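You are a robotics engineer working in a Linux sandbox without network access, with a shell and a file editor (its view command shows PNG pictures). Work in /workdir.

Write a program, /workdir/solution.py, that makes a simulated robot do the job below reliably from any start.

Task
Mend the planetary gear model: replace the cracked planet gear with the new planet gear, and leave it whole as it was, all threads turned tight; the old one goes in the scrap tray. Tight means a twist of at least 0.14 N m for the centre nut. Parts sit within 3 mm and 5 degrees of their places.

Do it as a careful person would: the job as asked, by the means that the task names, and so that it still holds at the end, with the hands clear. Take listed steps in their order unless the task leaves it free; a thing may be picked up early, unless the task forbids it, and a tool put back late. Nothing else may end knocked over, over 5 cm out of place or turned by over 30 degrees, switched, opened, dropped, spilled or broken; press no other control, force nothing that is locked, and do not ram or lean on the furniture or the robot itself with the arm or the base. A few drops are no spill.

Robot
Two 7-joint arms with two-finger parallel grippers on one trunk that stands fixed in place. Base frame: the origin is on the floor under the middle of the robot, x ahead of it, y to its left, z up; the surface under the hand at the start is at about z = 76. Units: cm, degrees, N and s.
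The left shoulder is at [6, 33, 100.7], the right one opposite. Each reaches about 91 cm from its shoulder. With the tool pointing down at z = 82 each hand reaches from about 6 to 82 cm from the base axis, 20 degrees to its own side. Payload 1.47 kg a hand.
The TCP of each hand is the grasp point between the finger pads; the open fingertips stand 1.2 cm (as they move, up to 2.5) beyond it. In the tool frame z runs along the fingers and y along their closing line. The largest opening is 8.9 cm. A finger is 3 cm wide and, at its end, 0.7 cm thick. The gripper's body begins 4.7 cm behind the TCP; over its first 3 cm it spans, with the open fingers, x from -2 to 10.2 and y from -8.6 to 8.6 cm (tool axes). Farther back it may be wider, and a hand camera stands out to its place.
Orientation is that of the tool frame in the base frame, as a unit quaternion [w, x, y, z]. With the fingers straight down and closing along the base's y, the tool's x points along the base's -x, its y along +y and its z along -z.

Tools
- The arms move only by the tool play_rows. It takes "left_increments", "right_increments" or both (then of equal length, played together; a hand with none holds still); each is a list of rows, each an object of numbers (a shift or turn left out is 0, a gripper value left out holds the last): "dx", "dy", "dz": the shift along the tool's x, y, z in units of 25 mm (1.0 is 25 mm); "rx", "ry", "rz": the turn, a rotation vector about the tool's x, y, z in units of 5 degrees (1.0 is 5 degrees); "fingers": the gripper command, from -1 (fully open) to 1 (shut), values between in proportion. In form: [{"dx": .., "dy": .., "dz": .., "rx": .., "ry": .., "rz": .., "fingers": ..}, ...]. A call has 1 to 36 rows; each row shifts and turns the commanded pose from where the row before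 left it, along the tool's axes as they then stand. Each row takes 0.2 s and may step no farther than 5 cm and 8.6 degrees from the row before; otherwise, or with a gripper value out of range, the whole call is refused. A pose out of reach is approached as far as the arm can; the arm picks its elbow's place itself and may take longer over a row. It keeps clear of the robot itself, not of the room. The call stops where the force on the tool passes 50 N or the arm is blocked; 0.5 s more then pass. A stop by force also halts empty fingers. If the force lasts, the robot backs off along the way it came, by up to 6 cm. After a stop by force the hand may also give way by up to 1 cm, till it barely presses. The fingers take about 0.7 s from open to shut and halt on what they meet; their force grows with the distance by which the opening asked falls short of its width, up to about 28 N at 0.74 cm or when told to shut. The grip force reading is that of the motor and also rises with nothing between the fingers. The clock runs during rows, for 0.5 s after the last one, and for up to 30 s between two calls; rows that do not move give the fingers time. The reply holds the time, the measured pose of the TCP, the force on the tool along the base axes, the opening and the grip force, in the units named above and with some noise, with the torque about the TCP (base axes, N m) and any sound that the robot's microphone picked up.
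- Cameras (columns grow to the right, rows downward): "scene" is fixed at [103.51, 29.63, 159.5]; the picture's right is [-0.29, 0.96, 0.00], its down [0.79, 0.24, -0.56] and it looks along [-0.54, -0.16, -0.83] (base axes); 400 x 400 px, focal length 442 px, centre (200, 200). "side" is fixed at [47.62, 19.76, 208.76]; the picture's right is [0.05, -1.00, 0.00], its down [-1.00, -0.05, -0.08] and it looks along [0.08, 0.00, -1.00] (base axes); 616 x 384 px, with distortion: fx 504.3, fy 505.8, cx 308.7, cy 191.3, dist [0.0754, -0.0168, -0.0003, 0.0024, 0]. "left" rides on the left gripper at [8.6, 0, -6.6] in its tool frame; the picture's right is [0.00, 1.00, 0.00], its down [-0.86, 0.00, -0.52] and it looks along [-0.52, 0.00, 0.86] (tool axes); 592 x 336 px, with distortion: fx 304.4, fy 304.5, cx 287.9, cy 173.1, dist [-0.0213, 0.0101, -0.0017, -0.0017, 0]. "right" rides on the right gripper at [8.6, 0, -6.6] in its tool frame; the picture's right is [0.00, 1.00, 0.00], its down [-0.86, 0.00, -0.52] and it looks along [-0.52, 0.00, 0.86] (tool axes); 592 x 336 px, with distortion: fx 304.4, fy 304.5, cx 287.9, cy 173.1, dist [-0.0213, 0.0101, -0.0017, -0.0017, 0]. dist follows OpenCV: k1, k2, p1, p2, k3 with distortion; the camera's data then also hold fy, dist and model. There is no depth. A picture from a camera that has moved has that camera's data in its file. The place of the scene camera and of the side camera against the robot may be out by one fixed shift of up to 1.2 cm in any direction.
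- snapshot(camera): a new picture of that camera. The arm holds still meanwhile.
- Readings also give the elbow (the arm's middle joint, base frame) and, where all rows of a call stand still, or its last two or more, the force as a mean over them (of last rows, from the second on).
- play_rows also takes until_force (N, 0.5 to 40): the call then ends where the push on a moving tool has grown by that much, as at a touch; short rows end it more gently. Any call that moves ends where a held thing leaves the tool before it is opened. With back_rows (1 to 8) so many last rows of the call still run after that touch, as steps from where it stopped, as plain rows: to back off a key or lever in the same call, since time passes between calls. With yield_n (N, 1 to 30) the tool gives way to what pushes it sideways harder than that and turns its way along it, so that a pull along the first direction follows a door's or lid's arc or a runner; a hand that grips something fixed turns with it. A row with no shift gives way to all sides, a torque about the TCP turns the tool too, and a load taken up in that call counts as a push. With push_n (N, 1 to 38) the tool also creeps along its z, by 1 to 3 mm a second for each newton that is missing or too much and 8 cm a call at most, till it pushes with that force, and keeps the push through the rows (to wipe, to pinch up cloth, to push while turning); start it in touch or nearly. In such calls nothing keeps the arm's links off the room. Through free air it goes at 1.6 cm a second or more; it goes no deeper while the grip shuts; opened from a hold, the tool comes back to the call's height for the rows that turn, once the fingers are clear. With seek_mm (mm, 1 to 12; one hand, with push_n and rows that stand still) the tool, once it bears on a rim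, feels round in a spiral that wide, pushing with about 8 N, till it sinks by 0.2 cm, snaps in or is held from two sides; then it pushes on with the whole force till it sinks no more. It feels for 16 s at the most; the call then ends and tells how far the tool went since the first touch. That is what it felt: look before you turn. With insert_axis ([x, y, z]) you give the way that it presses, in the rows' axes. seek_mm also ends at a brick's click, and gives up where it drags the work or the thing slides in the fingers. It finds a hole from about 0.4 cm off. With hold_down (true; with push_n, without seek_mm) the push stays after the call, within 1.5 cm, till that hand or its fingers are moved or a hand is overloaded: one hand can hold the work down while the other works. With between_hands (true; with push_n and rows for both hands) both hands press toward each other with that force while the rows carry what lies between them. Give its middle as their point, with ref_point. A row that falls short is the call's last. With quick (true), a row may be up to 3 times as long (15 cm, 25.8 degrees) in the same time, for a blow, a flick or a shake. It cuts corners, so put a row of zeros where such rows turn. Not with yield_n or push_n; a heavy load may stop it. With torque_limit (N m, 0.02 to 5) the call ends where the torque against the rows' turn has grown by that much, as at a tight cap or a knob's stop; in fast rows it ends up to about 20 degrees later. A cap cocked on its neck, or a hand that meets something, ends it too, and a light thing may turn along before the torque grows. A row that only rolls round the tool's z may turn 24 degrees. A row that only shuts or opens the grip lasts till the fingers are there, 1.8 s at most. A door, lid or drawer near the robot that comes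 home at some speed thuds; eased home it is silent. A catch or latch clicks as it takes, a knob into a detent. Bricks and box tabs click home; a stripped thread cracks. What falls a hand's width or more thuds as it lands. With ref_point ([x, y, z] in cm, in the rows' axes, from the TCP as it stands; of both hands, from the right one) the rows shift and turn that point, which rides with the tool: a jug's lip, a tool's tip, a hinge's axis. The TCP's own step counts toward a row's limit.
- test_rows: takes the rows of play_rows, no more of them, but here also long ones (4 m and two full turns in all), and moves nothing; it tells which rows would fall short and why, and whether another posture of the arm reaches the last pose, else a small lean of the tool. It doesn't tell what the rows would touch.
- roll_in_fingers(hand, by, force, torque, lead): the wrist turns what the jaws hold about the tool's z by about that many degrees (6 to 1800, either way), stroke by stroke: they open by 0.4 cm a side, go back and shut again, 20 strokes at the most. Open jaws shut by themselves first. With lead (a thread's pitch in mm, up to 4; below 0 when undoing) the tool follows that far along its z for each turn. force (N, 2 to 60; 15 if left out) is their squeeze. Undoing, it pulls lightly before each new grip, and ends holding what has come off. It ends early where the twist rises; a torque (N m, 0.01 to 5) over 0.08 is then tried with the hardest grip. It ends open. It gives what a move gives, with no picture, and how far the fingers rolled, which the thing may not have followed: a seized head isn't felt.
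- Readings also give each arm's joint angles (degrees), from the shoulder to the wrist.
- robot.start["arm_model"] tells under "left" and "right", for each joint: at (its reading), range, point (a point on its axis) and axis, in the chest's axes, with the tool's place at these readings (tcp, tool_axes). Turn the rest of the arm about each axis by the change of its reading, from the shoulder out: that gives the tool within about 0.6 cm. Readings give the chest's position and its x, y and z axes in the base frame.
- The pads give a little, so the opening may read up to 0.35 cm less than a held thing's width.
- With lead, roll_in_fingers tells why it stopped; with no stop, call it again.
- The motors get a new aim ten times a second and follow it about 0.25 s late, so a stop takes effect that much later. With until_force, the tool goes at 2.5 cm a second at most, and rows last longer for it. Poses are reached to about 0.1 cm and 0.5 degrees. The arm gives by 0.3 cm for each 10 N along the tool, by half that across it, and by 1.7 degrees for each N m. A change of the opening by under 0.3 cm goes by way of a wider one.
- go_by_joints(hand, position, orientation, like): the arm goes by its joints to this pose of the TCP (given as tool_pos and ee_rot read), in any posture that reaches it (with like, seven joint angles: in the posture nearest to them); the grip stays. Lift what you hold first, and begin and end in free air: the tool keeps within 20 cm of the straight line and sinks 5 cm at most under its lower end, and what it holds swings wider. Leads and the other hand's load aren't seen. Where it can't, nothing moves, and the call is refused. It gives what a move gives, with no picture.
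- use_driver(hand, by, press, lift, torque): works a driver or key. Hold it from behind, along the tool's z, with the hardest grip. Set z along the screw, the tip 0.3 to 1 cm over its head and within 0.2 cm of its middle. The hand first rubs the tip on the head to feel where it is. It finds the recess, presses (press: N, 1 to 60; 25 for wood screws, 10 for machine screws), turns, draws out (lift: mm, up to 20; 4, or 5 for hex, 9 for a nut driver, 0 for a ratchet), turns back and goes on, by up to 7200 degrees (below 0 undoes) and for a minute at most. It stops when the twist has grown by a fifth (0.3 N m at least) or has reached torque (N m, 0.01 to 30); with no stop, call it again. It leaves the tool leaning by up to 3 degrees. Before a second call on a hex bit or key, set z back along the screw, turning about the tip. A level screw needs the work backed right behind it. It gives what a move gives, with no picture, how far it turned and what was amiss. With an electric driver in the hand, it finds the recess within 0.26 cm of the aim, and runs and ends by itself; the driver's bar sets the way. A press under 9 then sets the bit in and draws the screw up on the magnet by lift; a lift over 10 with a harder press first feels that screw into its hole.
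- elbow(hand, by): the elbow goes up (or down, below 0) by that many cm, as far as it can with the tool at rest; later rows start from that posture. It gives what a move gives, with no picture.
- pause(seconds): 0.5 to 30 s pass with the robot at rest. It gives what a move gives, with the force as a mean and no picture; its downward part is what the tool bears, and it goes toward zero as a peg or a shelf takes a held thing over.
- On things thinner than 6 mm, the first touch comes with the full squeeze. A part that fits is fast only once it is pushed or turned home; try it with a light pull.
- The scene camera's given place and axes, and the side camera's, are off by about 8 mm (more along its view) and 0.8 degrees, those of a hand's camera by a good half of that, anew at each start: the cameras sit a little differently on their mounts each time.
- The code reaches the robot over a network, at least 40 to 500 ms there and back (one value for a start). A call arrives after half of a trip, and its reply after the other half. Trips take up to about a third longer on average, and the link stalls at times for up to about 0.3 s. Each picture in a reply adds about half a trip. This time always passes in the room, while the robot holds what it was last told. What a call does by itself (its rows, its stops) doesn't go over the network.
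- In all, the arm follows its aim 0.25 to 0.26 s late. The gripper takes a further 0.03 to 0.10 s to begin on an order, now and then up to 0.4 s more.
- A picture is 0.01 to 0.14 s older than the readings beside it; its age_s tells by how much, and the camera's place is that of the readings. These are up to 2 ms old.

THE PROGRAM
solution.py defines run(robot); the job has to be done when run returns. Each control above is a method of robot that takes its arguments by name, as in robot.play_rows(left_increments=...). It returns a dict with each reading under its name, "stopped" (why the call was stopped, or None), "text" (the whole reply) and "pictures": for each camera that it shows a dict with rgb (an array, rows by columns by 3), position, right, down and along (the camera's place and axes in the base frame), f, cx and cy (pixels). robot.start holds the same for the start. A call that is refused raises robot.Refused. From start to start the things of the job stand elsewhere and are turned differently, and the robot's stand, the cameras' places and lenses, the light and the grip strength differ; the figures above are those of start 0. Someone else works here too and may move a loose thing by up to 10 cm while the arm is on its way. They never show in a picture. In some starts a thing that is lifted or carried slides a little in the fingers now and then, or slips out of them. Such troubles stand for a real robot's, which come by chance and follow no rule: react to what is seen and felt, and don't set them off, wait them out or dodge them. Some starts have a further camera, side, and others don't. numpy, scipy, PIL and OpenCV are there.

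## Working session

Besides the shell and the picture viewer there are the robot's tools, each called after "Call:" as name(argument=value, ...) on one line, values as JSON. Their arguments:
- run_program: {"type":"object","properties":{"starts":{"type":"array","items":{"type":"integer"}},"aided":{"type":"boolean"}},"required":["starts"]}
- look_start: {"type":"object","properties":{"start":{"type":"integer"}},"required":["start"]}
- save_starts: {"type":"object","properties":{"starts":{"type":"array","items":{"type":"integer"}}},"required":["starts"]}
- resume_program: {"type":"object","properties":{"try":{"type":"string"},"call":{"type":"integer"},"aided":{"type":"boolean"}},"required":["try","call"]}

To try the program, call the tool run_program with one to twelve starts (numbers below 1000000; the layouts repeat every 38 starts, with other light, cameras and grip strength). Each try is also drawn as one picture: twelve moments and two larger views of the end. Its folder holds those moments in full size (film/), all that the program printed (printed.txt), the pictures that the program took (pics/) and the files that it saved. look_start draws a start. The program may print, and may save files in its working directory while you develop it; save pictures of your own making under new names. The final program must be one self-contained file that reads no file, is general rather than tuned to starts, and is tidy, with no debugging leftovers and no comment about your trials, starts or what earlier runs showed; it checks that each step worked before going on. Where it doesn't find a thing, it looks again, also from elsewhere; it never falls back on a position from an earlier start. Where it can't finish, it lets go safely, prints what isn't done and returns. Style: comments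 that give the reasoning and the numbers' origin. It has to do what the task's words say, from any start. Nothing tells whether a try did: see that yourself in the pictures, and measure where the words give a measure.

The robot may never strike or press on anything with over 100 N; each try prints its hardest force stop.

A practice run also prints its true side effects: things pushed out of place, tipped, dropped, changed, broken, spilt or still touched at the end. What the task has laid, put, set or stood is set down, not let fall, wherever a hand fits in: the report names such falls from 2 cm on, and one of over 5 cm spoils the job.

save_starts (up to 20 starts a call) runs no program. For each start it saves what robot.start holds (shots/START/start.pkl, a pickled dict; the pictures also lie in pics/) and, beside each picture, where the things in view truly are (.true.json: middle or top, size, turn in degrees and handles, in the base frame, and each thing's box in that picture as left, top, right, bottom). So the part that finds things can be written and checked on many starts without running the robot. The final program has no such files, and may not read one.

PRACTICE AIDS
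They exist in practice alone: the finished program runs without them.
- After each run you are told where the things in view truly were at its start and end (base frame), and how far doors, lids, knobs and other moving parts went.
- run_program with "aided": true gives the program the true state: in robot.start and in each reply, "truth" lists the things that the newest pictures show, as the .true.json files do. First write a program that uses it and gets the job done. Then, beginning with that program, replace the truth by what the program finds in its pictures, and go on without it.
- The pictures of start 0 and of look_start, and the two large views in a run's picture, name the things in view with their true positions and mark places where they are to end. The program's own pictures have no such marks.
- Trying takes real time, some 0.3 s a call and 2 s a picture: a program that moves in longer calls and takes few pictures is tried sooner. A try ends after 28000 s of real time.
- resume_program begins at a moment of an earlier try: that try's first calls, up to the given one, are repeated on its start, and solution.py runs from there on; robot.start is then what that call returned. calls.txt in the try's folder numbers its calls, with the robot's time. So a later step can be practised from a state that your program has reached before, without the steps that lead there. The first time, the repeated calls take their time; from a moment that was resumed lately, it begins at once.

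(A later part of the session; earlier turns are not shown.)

```bash
cd /workdir; cat dev/a2_scene.py
```

```text
# ---------------------------------------------------------------------------
# Looking: keeps track of where everything is
# ---------------------------------------------------------------------------

# TCP height over the table at which a held gear, 3.75 under it, clears the post by 1 cm.
CARRY = 15.0
# Points whose views from above cover the table within reach.
LOOKOUTS = [(62, 15), (62, 42), (62, -12), (44, 15), (78, 15), (44, 42), (44, -12), (76, 42), (72, -12)]
# A right fit finds over 0.7 of an outline in a near view, a wrong one under 0.5.
GOOD_SHARE = 0.48


class Scene:
    def __init__(self, robot, arm):
        self.robot, self.arm = robot, arm
        self.model = Model()
        self.loose = {}  # where each thing that is neither mounted nor held was last seen
        self.held = self.grasp = None  # the part in the fingers, and its pose in the tool frame
        self.fallen = set()  # parts that have left the fingers and have not been seen upright since
        self.map = self.last_overview = None
        self.mount = np.zeros(6)
        self.camera_in_tool = camera_pose(robot.start["pictures"][arm.hand]).seen_from(Body(None, arm.p, arm.R))

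    def look(self):
        picture = self.robot.snapshot(camera=self.arm.hand)["pictures"][self.arm.hand]
        # The picture's own position is up to 0.1 cm at odds with the reading that the arm is steered by.
        tool = Body(None, self.arm.p, camera_pose(picture).R @ self.camera_in_tool.R.T)
        view = View(picture, self.camera_in_tool.carried_by(tool), self.mount)
        view.tool, view.in_hand = tool, finger_bodies(tool.p, tool.R, self.arm.width)
        dev_view(self, view)  # dev
        return view

    def others(self, thing=None, view=None):
        """All known bodies but this thing's; with a view, the held part's too."""
        bodies = self.model.bodies(without=thing) if RING in self.loose else []
        bodies += [body for key, body in self.loose.items() if key not in (thing, RING)]
        if view and self.held not in (None, thing):
            bodies.append(self.grasp.carried_by(view.tool))
        return bodies

    def top_over(self, points, without):
        """The height of the table, or of the highest known thing but one, at each point."""
        tops = [body.top_over(points) for body in self.others(without)]
        return np.maximum(self.model.table, np.max(tops, 0))

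    def rise(self):
        arm, height = self.arm, self.model.table + CARRY
        if arm.aim[2] < height - 0.01:
            arm.go(at_height(arm.aim, height), None, self.needed_lean(at_height(arm.aim, height), arm.lean), step=2)

    def needed_lean(self, p, otherwise=(0, 0)):
        angle = self.arm.lean_to_reach(p)
        return lean_towards(self.arm.azimuth(p), angle) if angle else otherwise

    def hover(self, p, yaw=None):
        """Bring the hand over p at carrying height; where it has to lean, the camera goes outside."""
        arm = self.arm
        self.rise()
        p = at_height(p, self.model.table + CARRY)
        middle, play = arm.middle_yaw(p), 0 if arm.lean_to_reach(p) > 6 else arm.ROLL
        yaw = np.clip(arm.yaw if yaw is None else yaw, middle - play, middle + play)
        arm.go(p, yaw, self.needed_lean(p), rest=2)

    def overview(self, xy):
        """A picture from 43 cm up; the lean of 25 degrees sets the camera nearly straight down."""
        arm = self.arm
        self.rise()
        outward = arm.azimuth(at_height(xy, 0))
        distance = min(flat_distance(xy, arm.shoulder), 72)
        arm.open_to(8.9)
        arm.go(at_height(arm.shoulder + distance * unit(outward), self.model.table + 33),
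               outward + 180, lean_towards(outward, 25), rest=2)
        return self.look()

    # -- the model ---------------------------------------------------------

    def survey(self):
        """Find the model, calibrate the camera on it and measure how its parts stand."""
        arm, model = self.arm, self.model
        centre = self.locate(RING).p
        middle, views, rings = arm.middle_yaw(centre), [], []
        arm.open_to(8.9)
        for yaw in middle + np.array([-135, -45, 45, 135]):
            self.hover(centre, yaw)
            views.append(self.look())
            rings.append(self.recognise(views[-1], RING, centre, 3))
            if rings[-1] is None:
                raise Mishap("the model is no longer where it was seen")
        # The camera's error turns with the hand, so it drops out of the mean of four ways round.
        centre = at_height(np.mean([ring.p for ring in rings], 0), model.table)
        shift = np.mean([(centre - ring.p) @ view.camera.R for ring, view in zip(rings, views)], 0)
        self.mount = self.mount + np.r_[shift, 0, 0, 0]
        # Only views with a lean tell the table's height from the camera's.
        for side in (90, -90):
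            outward = arm.azimuth(centre)
            arm.go(centre + [0, 0, CARRY] - 4 * unit(outward + side) - 2 * unit(outward),
                   middle, lean_towards(outward + side, 20), rest=3)
            views.append(self.look())
        self.hover(centre)
        for view in views:
            view.set_mount(self.mount)
        model.state[:4] = [*centre, rings[0].yaw]
        model.mounted = [OLD_GEAR, SPIDER, CRANK, COLLAR, NUT]
        self.calibrate(views, model.frame, (8, 5, 3, 2))
        for index, period, part in ((Model.CARRIER, 120, SPIDER), (Model.SUN, 360, CRANK), (Model.NUT, 60, NUT)):
            self.scan(views[:2], index, np.arange(0, period, 2.0), lambda state: [model.seat(part, state)])
        self.scan(views[:2], Model.PLANETS, np.arange(0, 24, 2.0),
                  lambda state: [model.planet(pin, state) for pin in range(3)])
        shares = self.calibrate(views, model.bodies, (3, 2, 1.5))
        note("survey", self.mount.round(2), model.state.round(2), np.round(shares, 2))  # dev
        dev_overlay("survey", views[1], model.bodies())  # dev
        if min(shares[0], *shares[-4:]) < 0.4:
            raise Mishap("the model does not look as expected")
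        self.find_cracked_gear(views[:4])
        self.map = TableMap(model.axis)

    def scan(self, views, index, angles, bodies):
        """Set one angle of the model's state to the value that suits the pictures best."""
        def score(angle):
            self.model.state[index] = angle
            return sum(edge_score(view, bodies(self.model.state)) for view in views)
        self.model.state[index] = max(angles, key=score)

    def calibrate(self, views, bodies, reaches):
        def scene(x, view):
            view.set_mount(x[:6])
            return bodies(x[6:]), []
        # The task gives the camera's error as about 0.5 cm and 0.5 degrees.
        x, shares = fit_edges(views, scene, np.r_[self.mount, self.model.state],
                              [0.5] * 6 + [1, 1, 0.3, 3, 3, 3, 3, 3], reaches)
        self.mount, self.model.state = x[:6], x[6:]
        return shares

    def find_cracked_gear(self, views):
        """The cracked gear is the faded one; the sound ones are orange like the new one."""
        model = self.model
        above = [model.seat(part) for part in (SPIDER, CRANK, COLLAR, NUT)]
        orange = [np.mean([colour_share(view, model.planet(pin, model.state), NEW_GEAR.hue, above)
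                           for view in views]) for pin in range(3)]
        note("orange", np.round(orange, 2))  # dev
        faded, second, _ = np.argsort(orange)
        if orange[faded] > 0.6 * orange[second]:
            raise Mishap("no planet gear stands out as the cracked one")
        model.state[Model.CARRIER] += 120 * faded

    def track_model(self, view):
        """Update the model from a near view; the board is loose and the gears turn freely."""
        model = self.model
        hiding = self.others(RING, view)[len(model.bodies()):]

        def refit():
            # The gears turn together, by x[8]; against each other they have a degree of play.
            def state(x):
                return start + x[:8] + x[8] * Model.TRAIN
            start = model.state
            x, shares = fit_edges([view], lambda x, _: (model.bodies(state(x)), hiding), np.zeros(9),
                                  [0.3, 0.3, 0.001, 2, 0.2, 1, 1, 4, 2])
            model.state = state(x)
            note("   model", model.state.round(2), np.round(shares, 2))  # dev
            return shares[0], max(shares[2:4])

        before = model.state.copy()
        ring, planets = refit()
        if ring < 0.5:
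            dev_overlay("model", view, model.bodies())  # dev
            model.state = before
            found = self.locate(RING)
            model.state[[0, 1, 3]] = [*found.p[:2], found.yaw]
            raise Mishap("the model has been moved")
        if planets < 0.4:
            dev_overlay("train", view, model.bodies())  # dev
            states = [model.state + angle * Model.TRAIN for angle in np.arange(-20, 20.1, 0.5)]
            model.state = max(states, key=lambda state: edge_score(view, model.bodies(state)[2:], hiding))
            refit()
        self.loose[RING] = model.frame(model.state)[0]

    # -- single things -----------------------------------------------------

    def standing(self, shift):
        """How far a guess at a standing thing may be out; its height is sure after the survey."""
        return [shift, shift, 0.01 if self.map else 1.0, 0.01, 0.01, 8]

    def confirm(self, view, thing, guess, sigma):
        """The thing's body if it is near the guess, else None."""
        hiding = [] if thing is RING else self.others(thing, view)
        if colour_share(view, guess, thing.hue, hiding) < 0.3:
            return None
        body, share = fit_body(view, guess, sigma, hiding)
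        if thing is RING:
            # The ring fits nearly as well a tooth further on, so the board settles its yaw.
            yaw = max(body.yaw + np.arange(84) * 360 / 84,
                      key=lambda yaw: edge_score(view, self.model.frame([*body.p, yaw])))
            body, share = fit_body(view, Body(RING.shape, body.p, yaw), sigma)
        colour = colour_share(view, body, thing.hue, hiding)
        note("   confirm", thing.name, body.p.round(2), round(body.yaw, 1), "tilt", round(body.tilt, 1), "share", round(share, 2), "colour", round(colour, 2))  # dev
        dev_overlay(thing.name, view, [body], hiding)  # dev
        # The tray's rim is round and glossy, so from near by less of it shows as an edge.
        return body if share > GOOD_SHARE - 0.1 * (thing is TRAY) and colour > 0.5 else None

    def support(self, p):
        """Height of what a loose thing at p lies on: the tray's floor, the board or the table."""
        floors = [(self.model.frame(self.model.state)[1], BOARD_TOP), (self.loose.get(TRAY), TRAY_FLOOR)]
        for body, height in floors:
            if body and np.isfinite(body.top_over(p)):
                return self.model.table + height
        return self.model.table

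    def sightings(self, view, thing, centre, radius):
        """Likely upright poses of the thing, best first."""
        poses = likely_poses(view, thing, at_height(centre, self.model.table), radius)
        if self.map is None and radius < 20:
            # Before the survey the camera may be 2 cm off along its view, which tells in a near one.
            poses = [likely_poses(view, thing, at_height(centre, self.model.table + lift), radius)[0]
                     for lift in np.arange(-2.4, 2.5, 0.4)]
            poses.sort(key=lambda pose: -fit_body(view, pose, self.standing(0.5))[1])
        if isinstance(thing, Part):
            for pose in poses:
                # Seen from one place, a thing on something higher lies nearer along the same ray.
                face = view.project(pose.p + [0, 0, thing.face])
                level = self.support(view.on_plane(face, self.model.table + BOARD_TOP))
                pose.p = view.on_plane(face, level + thing.face) - [0, 0, thing.face]
            poses = [pose for pose in poses if flat_distance(pose.p, self.model.axis) > RING_RADIUS]
        return [pose for pose in poses if colour_share(view, pose, thing.hue) > 0.4]

    def recognise(self, view, thing, centre, radius):
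        for guess in self.sightings(view, thing, centre, radius):
            body = self.confirm(view, thing, guess, self.standing(0.5))
            if body:
                return body
        return None

    def on_its_shaft(self, view, part):
        """The part's body if it is on its post or pin, seated or stuck higher up."""
        seat = self.model.seat(part)
        hiding = self.others(part, view)
        guesses = [seat.moved(np.array([0, 0, lift, 0, 0, turn]))
                   for lift in np.arange(0, part.entries[0] - part.seat + 0.1, 0.1)
                   for turn in (range(0, 60, 10) if part is NUT else [0])]
        guesses.sort(key=lambda body: -edge_score(view, [body], hiding))
        sigma = [0.02, 0.02, 0.3, 1.5, 1.5, 4]
        guess = max([seat, *guesses[:3]], key=lambda body: fit_body(view, body, sigma, hiding)[1])
        return self.confirm(view, part, guess, sigma)

    def inspect(self, thing, p):
        """Look for the thing from right over p, and note where it is."""
        model = self.model
        self.hover(p)
        view = self.look()
        body = None
        if isinstance(thing, Part) and flat_distance(p, model.axis) < RING_RADIUS:
            self.track_model(view)
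            body = self.on_its_shaft(view, thing)
        seated = body and body.p[2] - model.seat(thing).p[2] < 0.15 and body.tilt < 5
        body = body or self.recognise(view, thing, p, 10)
        if thing in model.mounted:
            model.mounted.remove(thing)
        if thing is not RING:
            self.loose.pop(thing, None)
        if seated:
            model.mounted.append(thing)
        elif body:
            self.loose[thing] = body
        return body

    def search(self, thing, xy):
        """Look for the thing, standing upright, within 30 cm of xy."""
        view = self.overview(xy)
        for guess in self.sightings(view, thing, xy, 30):
            guess, share = fit_body(view, guess, self.standing(1))
            note("   sighting", thing.name, guess.p.round(1), round(share, 2))  # dev
            body = share > 0.35 and self.arm.lean_to_reach(guess.p) < 40 and self.inspect(thing, guess.p)
            if body:
                return body
        return None

    def examine(self, part, p):
        """Look for the part near p from three sides, whichever way it lies, and note where it is."""
        arm, others, views = self.arm, self.others(part), []
        arm.open_to(8.9)
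        for turn in (-120, 0, 120):
            self.hover(p + 4 * unit(arm.azimuth(p) + turn), arm.middle_yaw(p) + turn)
            views.append(self.look())

        def fit(guess):
            change, (share,) = fit_edges(views, lambda x, _: ([guess.moved(x)], others), np.zeros(6),
                                         [0.4] * 3 + [10] * 3, (5, 3, 2, 1.5))
            body = guess.moved(change)
            colour = np.mean([colour_share(view, body, part.hue, others) for view in views])
            note("     fit", body.p.round(2), "tilt", round(body.tilt), "share", round(share, 2), "colour", round(colour, 2))  # dev
            # Some parts look much the same upside down; they are then taken to be upright.
            return (share + 0.08 * (body.tilt < 90)) * (share > GOOD_SHARE and colour > 0.5), body

        guesses = tumbled_poses(views, part, at_height(p, self.top_over(p, part) + 1.5),
                                lambda points: self.top_over(points, part))
        guesses += [*self.sightings(views[1], part, p, 5), self.model.seat(part)]
        score, body = max(map(fit, guesses), key=lambda found: found[0])
        note("   examined", part.name, p.round(1), body.p.round(2), "tilt", round(body.tilt), "score", round(score, 2))  # dev
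        for view in views: dev_overlay("fallen " + part.name, view, [body], others)  # dev
        if not score:
            return None
        upright = body.tilt < 5 and self.inspect(part, body.p)
        if upright and np.linalg.norm(upright.p - body.p) < 0.4:
            self.fallen.discard(part)
            return upright
        self.fallen.add(part)
        self.loose[part] = body
        return body

    def find_fallen(self, part, p):
        """Examine the place where the part was lost, then those where the table has changed."""
        body = self.examine(part, p)
        if body or self.last_overview is None:
            return body
        xy, before = self.last_overview
        view = self.overview(xy)
        for place in changed_places(before, view, at_height(xy, self.model.table))[:4]:
            # What lies on something higher is nearer along the same ray.
            place = view.on_plane(view.project(place), self.top_over(place, part) + 1)
            body = self.arm.lean_to_reach(place) < 40 and self.examine(part, place)
            if body:
                return body
        return None

    def locate(self, thing):
        """Where the thing is now: looks where it was last seen, then ever more widely."""
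        last = self.model.seat(thing) if thing in self.model.mounted else self.loose.get(thing)
        body = None
        if last and thing not in self.fallen:
            body = self.inspect(thing, last.p) or self.search(thing, last.p)
        if last and isinstance(thing, Part):
            body = body or self.find_fallen(thing, last.cloud.mean(0))
        if body:
            return body
        self.fallen.discard(thing)
        for xy in sorted(LOOKOUTS, key=lambda xy: flat_distance(xy, last.p)) if last else LOOKOUTS:
            body = self.search(thing, xy)
            if body:
                return body
        raise Unfinished(f"the {thing.name} is nowhere to be seen")

    # -- the table ---------------------------------------------------------

    def map_table(self, xy):
        """Bring the map up to date around xy; the fingers hide what is over 11 cm nearer than the hand."""
        xy = xy - 9 * unit(self.arm.azimuth(xy))
        view = self.overview(xy)
        self.last_overview = xy, view
        self.map.update(view, self.others())
        dev_map(self, view)  # dev

    def parking_spot(self, part):
        """The middle of a bare spot near the model with room for the part and the open fingers."""
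        grid = self.map.grid
        taken = self.map.relief(self.others(part)) > 0
        from_model = np.linalg.norm(grid - self.model.axis, axis=2)
        from_shoulder = np.linalg.norm((grid - self.arm.shoulder)[..., :2], axis=2)
        # Under 15 cm the gripper's body would meet the crank; over 68 the arm is nearly stretched.
        in_range = (from_model > 15) & (from_shoulder > 30) & (from_shoulder < 68)
        # Best is near the model, yet with the gripper's body (11 cm) off clutter and the table's edge.
        cost = from_model - 0.7 * np.minimum(self.map.distance_to(self.map.clutter), 11)
        # The big parts that are still to come off have the first choice.
        for candidate in [big for big in (SPIDER, CRANK) if big in self.model.mounted and big is not part] + [part]:
            room = self.map.distance_to(taken)
            usable = in_range & (room > candidate.room)
            if usable.any():
                spot = grid[usable][(cost - 1.5 * np.minimum(room, candidate.room + 1.5))[usable].argmin()]
                taken |= np.linalg.norm(grid - spot, axis=2) < candidate.room
        if not usable.any():
            raise Unfinished(f"there is no room on the table for the {part.name}")
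        return spot
```

```bash
cd /workdir; sed -n 1,330p dev/a3_job.py
```

```text
# ---------------------------------------------------------------------------
# Handling
# ---------------------------------------------------------------------------

UP = np.array([0.0, 0.0, 1.0])
# The thread: M8, right-handed; from tight, the nut comes free after 6.2 turns.
PITCH, THREAD_LENGTH = 0.125, 0.77
# Aiming this much too low presses on the nut with about 8 N. The board is loose and
# weighs only 8 N; without the press it would turn and wander along with the nut.
PRESS = 0.5
# The task asks for 0.14 N m. The twist rises to 0.2 over the thread's last 30 degrees,
# which is how the nut is found, and beyond that steeply.
TIGHT = 0.23
# Shifts along x and y, and turns (cm at the part's key), for a part that does not slip on.
NUDGES = [np.zeros(3)] * 2 + [size * sign * way for size in (0.06, 0.12, 0.18)
                              for way in np.eye(3)[::-1] for sign in (1, -1)]
# The fingers open this much wider than what they are to take.
SLACK = 1.3
# The hand leans about its closing line from 25 degrees with the camera down to 50 with it up;
# beyond that the camera or the wrist would come within 2 cm of the table.
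LEANS = np.arange(-25, 51, 5)


def hand_points(width, slack):
    """The outside of fingertips, knuckles, gripper body and wrist (tool frame), with margins."""
    def patch(x0, x1, y0, y1, z, spacing):
        x, y = np.meshgrid(np.arange(x0, x1 + 0.01, spacing), np.arange(y0, y1 + 0.01, spacing))
        half = np.c_[x.ravel(), y.ravel(), np.full(x.size, z)]
        return np.vstack([half, half * [1, -1, 1]])
    tip, opening = fingertip(width), width + slack
    return np.vstack([patch(-1.6, 1.6, width / 2 + 0.2, opening / 2 + 1.0, tip, 0.2),
                      patch(-2.0, 2.0, width / 2 + 0.3, opening / 2 + 4.5, tip - 4.2, 0.5),
                      patch(-2.5, 11.0, 0, 9.0, -4.7, 0.5),
                      *(np.c_[circle(2 + 0.45 * back), np.full(48, -back)] for back in range(8, 27))])


def righting_lean(grasp):
    """The lean that brings a part held like this nearest to upright, and the tilt that is left."""
    tilts = [grasp.carried_by(Body(None, np.zeros(3), tool_axes(0, lean_towards(180, angle)))).tilt
             for angle in LEANS]
    return LEANS[np.argmin(tilts)], min(tilts)


class Job:
    def __init__(self, robot):
        self.arm, self.other_arm = Arm(robot, "left"), Arm(robot, "right")
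        self.scene = Scene(robot, self.arm)
        self.model = self.scene.model
        self.as_found = self.first_sight = None
        self.nut_tight = False

    # -- planning ----------------------------------------------------------

    def overlap(self, part, width, p, R):
        """How much higher the open hand would have to be to clear all but this part."""
        hand = p + hand_points(width, SLACK) @ R.T
        return max((self.scene.top_over(hand, part) - hand[:, 2]).max(), 0)

    def best_pose(self, part, poses, preferred_yaw):
        """Of the hand poses (p, yaw, lean) that the wrist allows, a clear one near this yaw."""
        arm = self.arm

        def cost(pose):
            p, yaw, lean = pose
            beyond = abs(yaw - arm.middle_yaw(p)) > arm.ROLL
            overlap = self.overlap(part, part.width, p, tool_axes(yaw, lean))
            return 1e4 * beyond + 1e3 * min(overlap, 5) + abs(yaw - preferred_yaw)

        poses = [(p, arm.middle_yaw(p) + wrap(yaw - arm.middle_yaw(p)), lean) for p, yaw, lean in poses]
        note("   pose cost", round(min(map(cost, poses))))  # dev
        return min(poses, key=cost)

    def grip_pose(self, part, body):
        arm = self.arm
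        angle = arm.lean_to_reach(body.p + (part.tip + fingertip(part.width)) * UP)
        poses = []
        for yaw in body.yaw + part.grip_yaw + np.arange(0, 360, part.grip_period):
            # A lean is about the closing line, and brings a corner of the 3 cm wide fingertip lower.
            lean, corner = lean_towards(yaw + 180, angle), 1.5 * unit(angle)[1]
            closing = yaw + (90 if abs(wrap(yaw + 90 - body.yaw, 120)) < 1 else -90)
            tip = body.p + part.tip * UP + corner * (UP - unit(yaw)) + part.off_centre * unit(closing)
            poses.append((tip - fingertip(part.width) * tool_axes(yaw, lean)[:, 2], yaw, lean))
        if angle or part is CRANK:
            preferred = arm.middle_yaw(body.p)
        elif part is OLD_GEAR and part in self.model.mounted:
            preferred = arm.middle_yaw(body.p) + wrap(bearing(self.model.axis - body.p) - arm.middle_yaw(body.p))
        elif part is NUT and self.on_post(body):
            preferred = arm.middle_yaw(body.p) - arm.ROLL
        else:
            preferred = arm.yaw
        return self.best_pose(part, poses, preferred)

    def rescue_pose(self, part, body):
        """Hand pose and grip width for a part that lies askew: clear, deep, and good for righting it."""
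        arm, middle, choices = self.arm, body.cloud.mean(0), []
        for yaw in arm.middle_yaw(middle) + np.arange(-arm.ROLL, arm.ROLL + 1, 5):
            for lean in (lean_towards(yaw + 180, angle) for angle in (-25, 0, 25)):
                R = tool_axes(yaw, lean)
                x, y, _ = ((body.cloud - middle) @ R).T
                y = y[np.abs(x) < 1.8]
                width = np.ptp(y) + 0.2
                # The fingertips go 0.8 cm past its middle where there is room, and at least to it.
                p = middle + R @ [0, (y.min() + y.max()) / 2, 0.8 - fingertip(width)]
                lift = self.overlap(part, width, p - 0.15 * UP, R)
                tilt = righting_lean(body.seen_from(Body(None, p, R)))[1]
                unfit = not arm.reaches(p, R) or width > 7.6
                choices.append((1e4 * unfit + 300 * max(lift - 0.8, 0) + 10 * lift + tilt,
                                (p + lift * UP, yaw, lean), width))
        note("   rescue cost", round(min(choice[0] for choice in choices)))  # dev
        return min(choices, key=lambda choice: choice[0])[1:]

    def placing_pose(self, target, period, preferred_yaw):
        """The hand pose that brings the held part to the target, turned by any multiple of period."""
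        grasp, poses = self.scene.grasp, []
        for turn in np.arange(0, 360, period):
            R = rot_z(turn) @ target.R @ grasp.R.T
            poses.append((target.p - R @ grasp.p, *yaw_and_lean(R)))
        return self.best_pose(self.scene.held, poses, preferred_yaw)

    def on_post(self, body):
        return flat_distance(body.p, self.model.axis) < 0.3

    # -- picking -----------------------------------------------------------

    def close_on(self, body, pose, width):
        """From over the body, go down to the pose and shut the fingers."""
        arm, (p, yaw, lean) = self.arm, pose
        above = at_height(p, arm.aim[2])
        arm.go(above, yaw, lean if arm.lean_to_reach(above) == 0 else None)
        arm.open_to(width + SLACK)
        arm.go(at_height(p, min(p[2] + np.ptp(body.cloud[:, 2]) + 1, above[2])), yaw, lean, step=2, rest=1)
        arm.go(p, step=0.4, until_force=6)
        arm.settle()
        arm.open_to(0)
        note("grip", arm.p, round(yaw), lean.round(), "w", round(width, 2), arm.width, "F", arm.reading("force"))  # dev

    def pick_fallen(self, part, body):
        arm, scene = self.arm, self.scene
        scene.hover(body.cloud.mean(0))
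        self.close_on(body, *self.rescue_pose(part, body))
        if arm.is_empty:
            raise Mishap(f"the fingers missed the {part.name}")
        scene.held, scene.grasp = part, scene.loose.pop(part).seen_from(Body(None, arm.p, arm.R))
        self.draw_off()

    def pick(self, part, body):
        arm, scene = self.arm, self.scene
        in_model = flat_distance(body.p, self.model.axis) < RING_RADIUS
        self.close_on(body, self.grip_pose(part, body), part.width)
        # The nut may be caught on its lobes, which are 0.3 cm wider than its flats.
        if abs(arm.width - part.width) > 0.35:
            if not arm.is_empty and not in_model:
                scene.fallen.add(part)
            raise Mishap(f"the fingers missed the {part.name}")
        if part is NUT and self.on_post(body):
            body = self.unscrew(body)
        # While the part still rests on something, its height is known and one view fixes the rest.
        view = scene.look()
        tilt = 1.5 if in_model else 0.05
        centred = body.p + view.tool.R[:, 1] * ((view.tool.p - body.p) @ view.tool.R[:, 1]) * (part is not SPIDER)
        body, share = fit_body(view, Body(part.shape, centred, body.R), [0.2, 0.2, 0.01, tilt, tilt, 5],
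                               scene.others(part))
        scene.held, scene.grasp = part, body.seen_from(view.tool)
        self.first_sight = self.seen_in_hand(view)
        note("   grasp", scene.grasp.p.round(2), "share", round(share, 2), "tilt", round(body.tilt, 1), "off axis", ((body.p - self.model.seat(part).p) @ view.tool.R).round(2) if in_model else "")  # dev
        dev_overlay("grasp " + part.name, view, [body], scene.others(part))  # dev
        scene.loose.pop(part, None)
        if part in self.model.mounted:
            self.model.mounted.remove(part)
        self.draw_off()

    def held_body(self):
        return self.scene.grasp.carried_by(Body(None, self.arm.p, self.arm.R))

    def draw_off(self):
        """Lift the held part off its shaft, if any, never pulling as hard as the board weighs (8 N)."""
        arm, body = self.arm, self.held_body()
        if flat_distance(body.p, self.model.axis) > RING_RADIUS:
            return
        top = arm.aim[2] + max(self.model.table + self.scene.held.entries[0] + 0.4 - body.p[2], 0.1)
        for _ in range(6):
            if arm.move(at_height(arm.aim, top), step=0.4, until_force=5):
                return
            self.check_width()
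            # The arm gives by 0.015 cm for each newton sideways, so this takes the side load off.
            arm.play([{}] * 3)
            arm.go(arm.aim + 0.015 * arm.reading("force") * [1, 1, 0])
        raise Mishap(f"the {self.scene.held.name} does not come off")

    def check_width(self):
        if self.arm.is_empty:
            raise Mishap(f"the {self.scene.held.name} has left the fingers")

    def seen_in_hand(self, view):
        """Where the held part's outline lies in the picture, and the share of it found."""
        expected = self.scene.grasp.carried_by(view.tool)
        body, share = fit_body(view, expected, [0.2, 0.2, 0.2, 4, 4, 4])
        dev_overlay("in hand", view, [body])  # dev
        rim = expected.shape.edges(1e3 * UP)[0]
        return view.project(body.to_base(rim)), share

    def check_grasp(self, view):
        """A slide along the line of sight hardly shows, so any slide calls for a fresh grip."""
        self.check_width()
        pixels, share = self.seen_in_hand(view)
        slide = np.linalg.norm(pixels - self.first_sight[0], axis=1).mean()
        note("   slide px", round(slide, 2), "share", round(share, 2), "w", self.arm.width)  # dev
        if slide > 2 or share < 0.7 * self.first_sight[1]:  # 2 px are 0.08 cm
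            raise Mishap(f"the {self.scene.held.name} has slid in the fingers")

    # -- putting down ------------------------------------------------------

    def carry(self, p, yaw, lean, floor=0.0):
        """Bring the hand over p, keeping low so that a part that slips out cannot fall far."""
        arm, scene, table_map = self.arm, self.scene, self.scene.map
        part = scene.held
        # The hand cuts corners by about 0.5 cm; it keeps 0.75 off sideways and 1.2 above.
        relief = self.model.table + 1.2 + np.maximum(
            cv2.dilate(table_map.relief(scene.others(part)), disk(3)), floor)
        points = np.vstack([hand_points(arm.width, 0), scene.grasp.cloud])
        length, angle = flat_distance(p, arm.aim), abs(yaw - arm.yaw) + np.linalg.norm(lean - arm.lean)
        shares = np.linspace(0, 1, int(max(length / 1.0, angle / 7.5)) + 2)
        poses = [(at_height(arm.aim + share * (p - arm.aim), 0), arm.yaw + share * (yaw - arm.yaw),
                  arm.lean + share * (lean - arm.lean)) for share in shares]
        lowest = []
        for place, *turn in poses:
            hand = place + points @ tool_axes(*turn).T
            lowest.append((table_map.read(relief, hand) - hand[:, 2]).max())
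        # The way climbs and sinks by 1.5 cm a row at the most.
        rows_apart = np.abs(np.subtract.outer(np.arange(len(poses)), np.arange(len(poses))))
        heights = np.max(lowest - 1.5 * np.maximum(rows_apart - 1, 0), axis=1)
        note("   carry", np.round(length), round(angle), (heights - self.model.table).round().astype(int)[::3])  # dev
        arm.follow([(at_height(place, z), *turn) for (place, *turn), z in zip(poses, heights)])
        self.check_width()

    def release(self):
        arm, scene = self.arm, self.scene
        part = scene.held
        scene.held, scene.loose[part] = None, self.held_body()
        arm.open_to(arm.width + SLACK)
        scene.rise()

    def set_down(self, p):
        """Go down until the held part touches, which it should do with the hand at p."""
        arm = self.arm
        if arm.aim[2] > p[2] + 1.5:
            arm.go(p + 1.5 * UP, step=0.5, rest=1, until_force=5)
        if arm.move(p - 1.5 * UP, step=0.15, until_force=3):
            raise Mishap("nothing is under the part")
        self.check_width()
        note("   touch", round(arm.p[2] - p[2], 2))  # dev
        self.release()

    def upright_pose(self, part, spot):
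        # The crank goes back one way round only, so it is laid down the way it sits in the model.
        seated = self.model.seat(part).R
        target = Body(part.shape, spot - at_height(seated @ part.shape.middle, 0) * (part is CRANK), seated)
        turned_as_seated = yaw_and_lean(target.R @ self.scene.grasp.R.T)[0]
        middle = self.arm.middle_yaw(spot)
        preferred = middle + wrap(turned_as_seated - middle) if part is CRANK else self.arm.yaw
        return self.placing_pose(target, 15, preferred)

    def righting_pose(self, part, spot):
        """Leans a part that was taken up askew towards upright; let go, it tips onto its base."""
        arm, grasp, poses = self.arm, self.scene.grasp, []
        angle = righting_lean(grasp)[0]
        for yaw in arm.middle_yaw(spot) + np.array([-90, -60, -30, 0, 30, 60, 90]):
            lean = lean_towards(yaw + 180, angle)
            cloud = grasp.cloud @ tool_axes(yaw, lean).T
            poses.append((spot - at_height(cloud.mean(0), cloud[:, 2].min()), yaw, lean))
        return self.best_pose(part, poses, arm.middle_yaw(spot) + 60)

    def park(self, part):
        spot = self.scene.parking_spot(part)
        p, yaw, lean = (self.righting_pose if part in self.scene.fallen else self.upright_pose)(part, spot)
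        note("   park", spot.round(1), round(yaw), lean.round())  # dev
        self.carry(p, yaw, lean)
        self.set_down(p)

    def scrap(self, part):
        arm, scene = self.arm, self.scene
        for _ in range(3):
            tray = scene.loose[TRAY]
            # The tray has 2.6 cm to spare around the gear; 1.5 of them may save a lean.
            spot = tray.p + TRAY_FLOOR * UP
            if arm.lean_to_reach(spot + 8 * UP):
                spot = spot - 1.5 * unit(arm.azimuth(spot))
            p, yaw, lean = self.placing_pose(Body(part.shape, spot, 0), 15, arm.yaw)
            if arm.lean_to_reach(p + 4 * UP):
                yaw, lean = arm.middle_yaw(p), scene.needed_lean(p + 4 * UP)
                p = at_height(spot - tool_axes(yaw, lean) @ scene.grasp.p, p[2])
            self.carry(p, yaw, lean, floor=TRAY.shape.height)
            seen = scene.recognise(scene.look(), TRAY, tray.p, 10)
            if seen is None:
                break
            scene.loose[TRAY] = seen
            if flat_distance(seen.p, tray.p) < 0.7:
                return self.set_down(p)
        raise Mishap("the scrap tray is not where it was")

    # -- mounting ----------------------------------------------------------

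    def seating_pose(self, part):
        arm, seat = self.arm, self.model.seat(part)
        middle = arm.middle_yaw(seat.p)
        if part is NEW_GEAR:
            preferred = middle + wrap(bearing(self.model.axis - seat.p) - middle)
        else:
            preferred = middle + arm.ROLL if part is NUT else arm.yaw
        p, yaw, lean = self.placing_pose(seat, part.period, preferred)
        if np.linalg.norm(lean) > 6 or abs(yaw - middle) > arm.ROLL:
            raise Mishap(f"the {part.name} needs another grip")
        return p, yaw, lean

    def push_down(self, z):
        """Go down to z gently; a side load from a chamfer stops the hand too, so it tries on."""
        arm = self.arm
        for _ in range(4):
            before = arm.p[2]
            if arm.move(at_height(arm.aim, z), step=0.25, until_force=4):
                break
            self.check_width()
            if before - arm.p[2] < 0.05:
                break
        return arm.p[2] - z

    def slip_on(self, part, rest_height):
        """Lower the held part over its shaft, stage by stage, until it rests at that height."""
```

```bash
cd /workdir; sed -n 330,600p dev/a3_job.py; cat dev/devtools.py dev/probe_drop.py dev/lab.py build.py ed.py cl.sh sm.sh
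```

```text
        """Lower the held part over its shaft, stage by stage, until it rests at that height."""
        arm, scene = self.arm, self.scene
        heights = [entry + 0.2 for entry in part.entries] + [rest_height - 0.15]
        p, yaw, lean = self.seating_pose(part)
        self.carry(p, yaw, lean)
        arm.go(p + (heights[0] + 0.3 - part.seat) * UP, step=0.5, rest=2, until_force=5)
        view = scene.look()
        self.check_grasp(view)
        scene.track_model(view)
        p, yaw, lean = self.seating_pose(part)
        for stage, (upper, lower) in enumerate(zip(heights, heights[1:])):
            # The first stage is a round hole. Once on its pin, the gear can only turn.
            guided = part is NEW_GEAR and stage > 0
            for dx, dy, turn in NUDGES:
                if (turn and stage == 0) or ((dx or dy) and guided):
                    continue
                start = at_height(arm.aim, p[2]) if guided else p + [dx, dy, 0]
                arm.go(start + (upper - part.seat) * UP, yaw + np.degrees(turn / part.key), lean, rest=1)
                if not guided:
                    arm.settle()
                short = self.push_down(p[2] + lower - part.seat)
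                note("   stage", part.name, stage, np.round([dx, dy, turn], 2), "short", round(short, 2), "off(tool)", ((arm.p - p) @ arm.R)[:2].round(2), "F", arm.reading("force") @ arm.R.round())  # dev
                if short < 0.27:
                    break
            else:
                raise Mishap(f"the {part.name} does not go on")

    def mount(self, part):
        self.slip_on(part, part.seat)
        turn = (self.as_found - self.model.state)[Model.SUN]
        if part is CRANK and abs(turn) > 1.5:
            # Turning the crank back to where it stood brings all the gears back with it.
            self.arm.go(None, self.arm.yaw + turn, turn=2, torque_limit=0.15)
            self.model.state += Model.TRAIN * turn / Model.TRAIN[Model.SUN]
        self.release()

    # -- the nut -----------------------------------------------------------

    def turn_nut(self, yaw, turn=23.0, **options):
        """Turn the gripped nut to this yaw, pressing on it and following the thread."""
        arm, start, before = self.arm, self.arm.aim, self.arm.yaw
        arm.go(start - PRESS * UP, step=0.25)
        through = arm.move(arm.aim + PITCH * (yaw - before) / 360 * UP, yaw, turn=turn, **options)
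        note("   turned", round(before), round(arm.yaw), "w", arm.width, "F", arm.reading("force"), "M", arm.reading("moment")[2], "dp", (arm.p - start).round(2))  # dev
        arm.go(start + PITCH * (arm.yaw - before) / 360 * UP, step=0.25)
        self.check_nut()
        return through

    def regrip_nut(self, direction):
        """Open, turn back by whole flats as far as the wrist allows, and grip again.

        Returns the torque sensor's reading with the fingers open.
        """
        arm, axis = self.arm, self.model.axis
        limit = arm.middle_yaw(axis) - direction * arm.ROLL
        arm.open_to(NUT.width + SLACK)
        arm.go(at_height(axis, arm.aim[2]), limit + direction * ((direction * (arm.yaw - limit)) % 60), (0, 0), turn=23)
        arm.settle()
        zero = arm.twist(1)
        arm.open_to(0)
        self.check_nut()
        return zero

    def nut_is_free(self):
        """A light pull: the nut either comes along or is held by the thread."""
        arm, low = self.arm, self.arm.aim
        free = arm.move(low + 0.5 * UP, step=0.1, until_force=3)
        self.check_nut()
        arm.go(low)
        note("   pull", free)  # dev
        return free

    def check_nut(self):
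        if abs(self.arm.width - NUT.width) > 0.45:
            raise Mishap("the nut has left the fingers")

    def unscrew(self, body):
        """Undo the gripped nut until it is free. Returns its body, still in the fingers."""
        arm = self.arm
        grasp = body.seen_from(Body(None, arm.aim, tool_axes(arm.yaw)))
        free_at = arm.aim[2] + THREAD_LENGTH - (body.p[2] - self.model.seat(NUT).p[2])
        self.nut_tight = False
        self.turn_nut(arm.yaw + 40, turn=4)
        for _ in range(12):
            self.turn_nut(arm.middle_yaw(body.p) + arm.ROLL)
            if arm.aim[2] > free_at - 2 * PITCH and self.nut_is_free():
                return grasp.carried_by(Body(None, arm.p, arm.R))
            self.regrip_nut(1)
        raise Mishap("the nut does not come off")

    def screw_on(self, part):
        arm, scene = self.arm, self.scene
        self.slip_on(part, part.seat + THREAD_LENGTH + 0.05)
        end = arm.middle_yaw(self.model.axis) - arm.ROLL
        for _ in range(3):
            self.push_down(arm.aim[2] - 0.2)
            self.turn_nut(max(arm.yaw - 90, end), turn=15)
            if not self.nut_is_free():
                break
        else:
            raise Mishap("the nut's thread does not catch")
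        scene.held, scene.loose[NUT] = None, self.model.seat(NUT)
        self.run_down()

    def run_down(self):
        """Screw the nut down its thread, stroke by stroke, and tighten it."""
        arm = self.arm
        end = arm.middle_yaw(self.model.axis) - arm.ROLL
        zeros = []
        for stroke in range(16):
            if stroke > 1:
                # The board follows the grip, so this also takes it back to where it stood.
                self.model.state[:2] += np.clip((self.as_found - self.model.state)[:2], -0.07, 0.07)
            zeros.append(self.regrip_nut(-1))
            # One call of 36 rows at 7 degrees; from 0.1 N m the hand then stops 10 degrees short of tight.
            limit = np.clip(0.1 + np.mean(zeros) - arm.twist(2), 0.05, 0.15)
            if self.turn_nut(max(arm.yaw - 240, end + 45), turn=7, torque_limit=float(limit)):
                continue
            if self.tighten(np.mean(zeros)):
                arm.open_to(NUT.width + SLACK)
                self.scene.rise()
                return
        raise Mishap("the nut does not come tight")

    def tighten(self, zero):
        """Turn on in small steps, feeling the twist; False if it does not build up."""
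        arm, start = self.arm, self.arm.aim
        arm.go(start - PRESS * UP, step=0.25)
        twists = [0.0]
        for _ in range(28):
            arm.go(None, arm.yaw - (1.0 if max(twists) > 0.15 else 2.0))
            twists.append(arm.twist(2) - zero)
            if twists[-1] > TIGHT:
                twists[-1] = arm.twist(4) - zero
            note("   twist", round(arm.yaw, 1), round(twists[-1], 3))  # dev
            if twists[-1] > TIGHT or (len(twists) > 12 and max(twists) < 0.1):
                break
        arm.go(start, step=0.25)
        self.nut_tight = max(twists[-1], np.mean(twists[-5:]) + 0.05) > TIGHT
        return self.nut_tight

    # -- the steps ---------------------------------------------------------

    def back_off(self):
        """After a mishap: keep a part that is still held, else open; then go straight up."""
        arm, scene = self.arm, self.scene
        arm.play([{}] * 3)
        if scene.held and arm.is_empty:
            scene.fallen.add(scene.held)
            scene.loose[scene.held], scene.held = self.held_body(), None
        if scene.held:
            self.draw_off()
        else:
            arm.open_to(max(arm.width + 0.8, 4))
            scene.rise()

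    def let_go(self):
        """Put down whatever is held, in a free place or else right below, and take the hand away."""
        arm, scene = self.arm, self.scene
        with suppress(Mishap, Unfinished):
            self.back_off()
            if scene.held:
                self.park(scene.held)
        with suppress(Mishap):
            if scene.held:
                arm.move(at_height(arm.aim, self.model.table + 2.5), step=0.25, until_force=3)
                self.release()
            scene.rise()
            arm.go(arm.aim + 6 * UP, None, scene.needed_lean(arm.aim + 6 * UP))

    def attempt(self, what, step):
        """Repeat the step until it says that all is well."""
        note("=====", what, "t", self.arm.reply["time_s"])  # dev
        upset = False
        for _ in range(12):
            try:
                if upset:
                    self.back_off()
                upset = False
                if step():
                    return
            except Mishap as mishap:
                print(f"While {what}: {mishap}; trying again.")
                note("MISHAP", what, mishap)  # dev
                upset = True
        raise Unfinished(f"{what} did not succeed")

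    def bring(self, part, put, arrived):
        """Take the part and put it; whether a fresh look then shows that it has arrived."""
        scene = self.scene
        if scene.held:
            self.park(scene.held)
        if part not in scene.fallen:
            far_end = scene.locate(TRAY) if part is OLD_GEAR else scene.loose.get(part)
            scene.map_table((self.model.axis + far_end.p) / 2 if far_end else self.model.axis)
        body = scene.locate(part)
        if arrived(part, body):
            return True
        if part in scene.fallen:
            self.pick_fallen(part, body)
            self.park(part)
            return False
        self.pick(part, body)
        put(part)
        return arrived(part, scene.locate(part))

    def is_parked(self, part, body):
        return part not in self.scene.fallen and flat_distance(body.p, self.model.axis) > 12

    def is_scrapped(self, part, body):
        tray = self.scene.loose.get(TRAY)
        return tray is not None and (np.abs(tray.to_local(body.p)[:2]) < [5, 4]).all()

    def is_mounted(self, part, body):
        return part in self.model.mounted and (part is not NUT or self.nut_tight)

    def get_ready(self):
        # The right hand starts over the work area, so it moves to its own side first.
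        self.other_arm.unwind(self.other_arm.shoulder + [30, -3, 10])
        self.arm.unwind(self.arm.shoulder + [40, -5, 10])
        return True

    def survey(self):
        scene = self.scene
        scene.survey()
        self.as_found = self.model.state.copy()
        scene.locate(TRAY)
        scene.locate(NEW_GEAR)
        scene.map_table(self.model.axis + 18 * unit(0))
        return True

    def steps(self):
        """The job: what each step is, and a function that tells whether it has been done."""
        def bring(part, put, arrived):
            return lambda: self.bring(part, put, arrived)

        scrap = bring(OLD_GEAR, self.scrap, self.is_scrapped)
        return [("getting ready", self.get_ready), ("surveying the table", self.survey),
                *((f"taking the {part.name} off", bring(part, self.park, self.is_parked))
                  for part in (NUT, COLLAR, CRANK, SPIDER)),
                ("scrapping the cracked gear", scrap),
                *((f"putting the {part.name} on", bring(part, self.mount, self.is_mounted))
                  for part in (NEW_GEAR, SPIDER, CRANK, COLLAR)),
                ("screwing the nut on", bring(NUT, self.screw_on, self.is_mounted)),
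                ("checking that the cracked gear is still in the tray", scrap)]


def run(robot):
    dev_start(robot)  # dev
    job = Job(robot)
    steps = job.steps()
    try:
        while steps:
            job.attempt(*steps[0])
            del steps[0]
        print("The gear model is mended.")
    except Unfinished as reason:
        print(f"Stopped because {reason}. Not done: {'; '.join(what for what, _ in steps)}.")
    finally:
        job.let_go()
    dev_end(job)  # dev


# ---- dev only ----
import time as _time, os as _os, pickle as _pickle
_D = dict(n=0, log=None, k=0)
np.set_printoptions(suppress=True, linewidth=200)
def note(*a):
    print(*a, file=_D['log'], flush=True)
def dev_start(robot):
    _D.update(n=0, k=0, log=open('log.txt', 'w'), t0=_time.process_time(), views=[])
    snap = robot.snapshot
    class R: pass
    _D['robot'] = robot
def dev_end(job):
    note('END t', job.arm.reply['time_s'], 'cpu', round(_time.process_time() - _D['t0']), 'pictures', _D['n'])
def dev_stop(arm):
    s = arm.reply['stopped'] or 'OUT OF REACH'
    extra = [l[:100] for l in arm.reply['text'].split('\n') if not l.startswith(('time_s', 'left_', 'right_', 'chest', 'left joints', 'right joints', 'stopped in'))]
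    if 'as was asked' not in s or extra: note('   STOP', arm.reply['time_s'], s[:110], extra, arm.p, 'w', arm.width)
def dev_view(scene, view):
    _D['n'] += 1; view.n = _D['n']
    note('  look', view.n, 't', scene.arm.reply['time_s'], view.tool.p.round(1), 'yaw', round(scene.arm.yaw), 'lean', scene.arm.lean.round(), 'w', scene.arm.width)
    _D['views'].append(dict(n=view.n, mount=scene.mount.copy(), w=scene.arm.width, tool=(view.tool.p, view.tool.R), camera=(view.camera.p, view.camera.R), state=scene.model.state.copy(), mounted=[p.name for p in scene.model.mounted], held=scene.held and scene.held.name, loose={k.name: (b.p, b.R) for k, b in scene.loose.items()}, fits=[]))
    _pickle.dump(_D['views'], open('views.pkl', 'wb'))
def dev_overlay(tag, view, fitted, hiding=()):
    _D['k'] += 1
    _D['views'][view.n - 1]['fits'].append((tag, fitted[0].p, fitted[0].R))
    cv2.imwrite('o%03d_%d_%s.jpg' % (view.n, _D['k'], tag.replace(' ', '_')), overlay(view, fitted, hiding, pad=25))
def dev_map(scene, view):
    m = scene.map
    top = view.from_above(view.smooth, m.grid[180, 180], 45, m.CELL)[1][:, :, ::-1].copy()
    top[m.clutter] = top[m.clutter] * 0.5 + [0, 0, 120]
    cv2.imwrite('map%03d.png' % view.n, top[::-1, ::-1].astype(np.uint8))


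# ---- practice only: lets each step's part fall once on its way, to exercise the recovery
DROP_ZONE = (6.0, 11.0)
_attempt, _follow = Job.attempt, Arm.follow
def attempt(self, what, step):
    _D['drop'] = True; _D['job'] = self
    _D.setdefault('rng', np.random.default_rng(int(abs(self.arm.p[0] * 1000 + self.arm.p[1] * 77))))
    return _attempt(self, what, step)
def follow(self, poses):
    job = _D['job']
    if _D['drop']:
        want = _D['rng'].uniform(*DROP_ZONE)
        d = [flat_distance(p[0], job.model.axis) for p in poses]
        k = int(np.argmin(np.abs(np.array(d) - want)))
        if abs(d[k] - want) < 1.5:
            _D['drop'] = False
            _follow(self, poses[:k + 1])
            note('DROP', job.scene.held.name, 'dist', round(d[k], 1), 'height', round(job.held_body().p[2] - 76, 1), self.p)
            self.open_to(self.width + 0.8); self.play([{}] * 2); self.open_to(0)
            raise Mishap('dropped on purpose')
    return _follow(self, poses)
Job.attempt, Arm.follow = attempt, follow
import sys,glob,pickle,os
sys.path.insert(0,'/workdir')
src=''.join(open(f'/workdir/dev/{f}.py').read() for f in ('head','v1_core','v2_parts','v3_find','a1_arm','a2_scene','a3_job'))
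exec(compile(src,'sol','exec'))
exec(open('/workdir/dev/util.py').read())
np.set_printoptions(suppress=True,linewidth=200,precision=2)
def note(*a): pass
def dev_overlay(*a): pass
def dev_map(*a): pass
def runviews(run):
    run=glob.glob(f'/workdir/runs/{run}*')[0]
    P=sorted(glob.glob(run+'/pics/*_left.png'),key=lambda f:int(f.split('/')[-1].split('_')[0]))
    P=[p for p in P if '/000_' not in p]
    V=pickle.load(open(run+'/views.pkl','rb'))
    def get(n):
        r=V[n-1]; pic=load(P[n-1]); v=View(pic,Body(None,*r['camera']) if 'camera' in r else camera_pose(pic),V[-1]['mount']); v.tool=Body(None,*r['tool']); v.in_hand=finger_bodies(v.tool.p,v.tool.R,r['w']); v.rec=r; v.n=n; return v
    return V,get
def tagged(run,tag):
    V,get=runviews(run)
    return [(get(r['n']),[f for f in r['fits'] if f[0]==tag]) for r in V if any(f[0]==tag for f in r['fits'])]
"""build.py dev|final [extra file]: joins the pieces into solution.py"""
import sys,re
mode=sys.argv[1]
src=''.join(open(f'dev/{f}.py').read() for f in ('head','v1_core','v2_parts','v3_find','a1_arm','a2_scene','a3_job'))
if mode=='dev':
    u=open('dev/util.py').read()
    src+=open('dev/devtools.py').read()+u[u.index('def overlay'):u.index('def sheet')]
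    for f in sys.argv[2:]: src+=open(f).read()
else:
    src=''.join(l for l in src.splitlines(True) if not l.rstrip().endswith('# dev'))
open('solution.py','w').write(src); compile(src,'solution.py','exec'); print(mode,src.count('\n'),'lines')
def sub(path, old, new, count=1):
    path='/workdir/dev/'+path+'.py'
    s=open(path).read(); assert s.count(old)>=1, (path, old[:60]); open(path,'w').write(s.replace(old,new,count))
def between(path, a, b, new):
    path='/workdir/dev/'+path+'.py'
    s=open(path).read(); i=s.index(a); j=s.index(b,i) if b else len(s); open(path,'w').write(s[:i]+new+s[j:])
#!/bin/bash
# cl.sh run pattern [width]
sed 's/  */ /g; s/\[ /[/g; s/ \]/]/g' runs/$1/log.txt | grep -E "$2" | cut -c1-${3:-140}
#!/bin/bash
# sm.sh run-prefix [grep -E pattern]: compact summary of each run dir
for d in runs/$1*; do echo "## $d"; sed 's/  */ /g; s/\[ /[/g; s/ \]/]/g' $d/log.txt | grep -E "${2:-stage|MISHAP|STOP|twist|slide|END|pull}" | awk '/twist/{printf "%s ",$3; t=1; next}{if(t)print ""; t=0; print}' | cut -c1-${3:-130}; done
```

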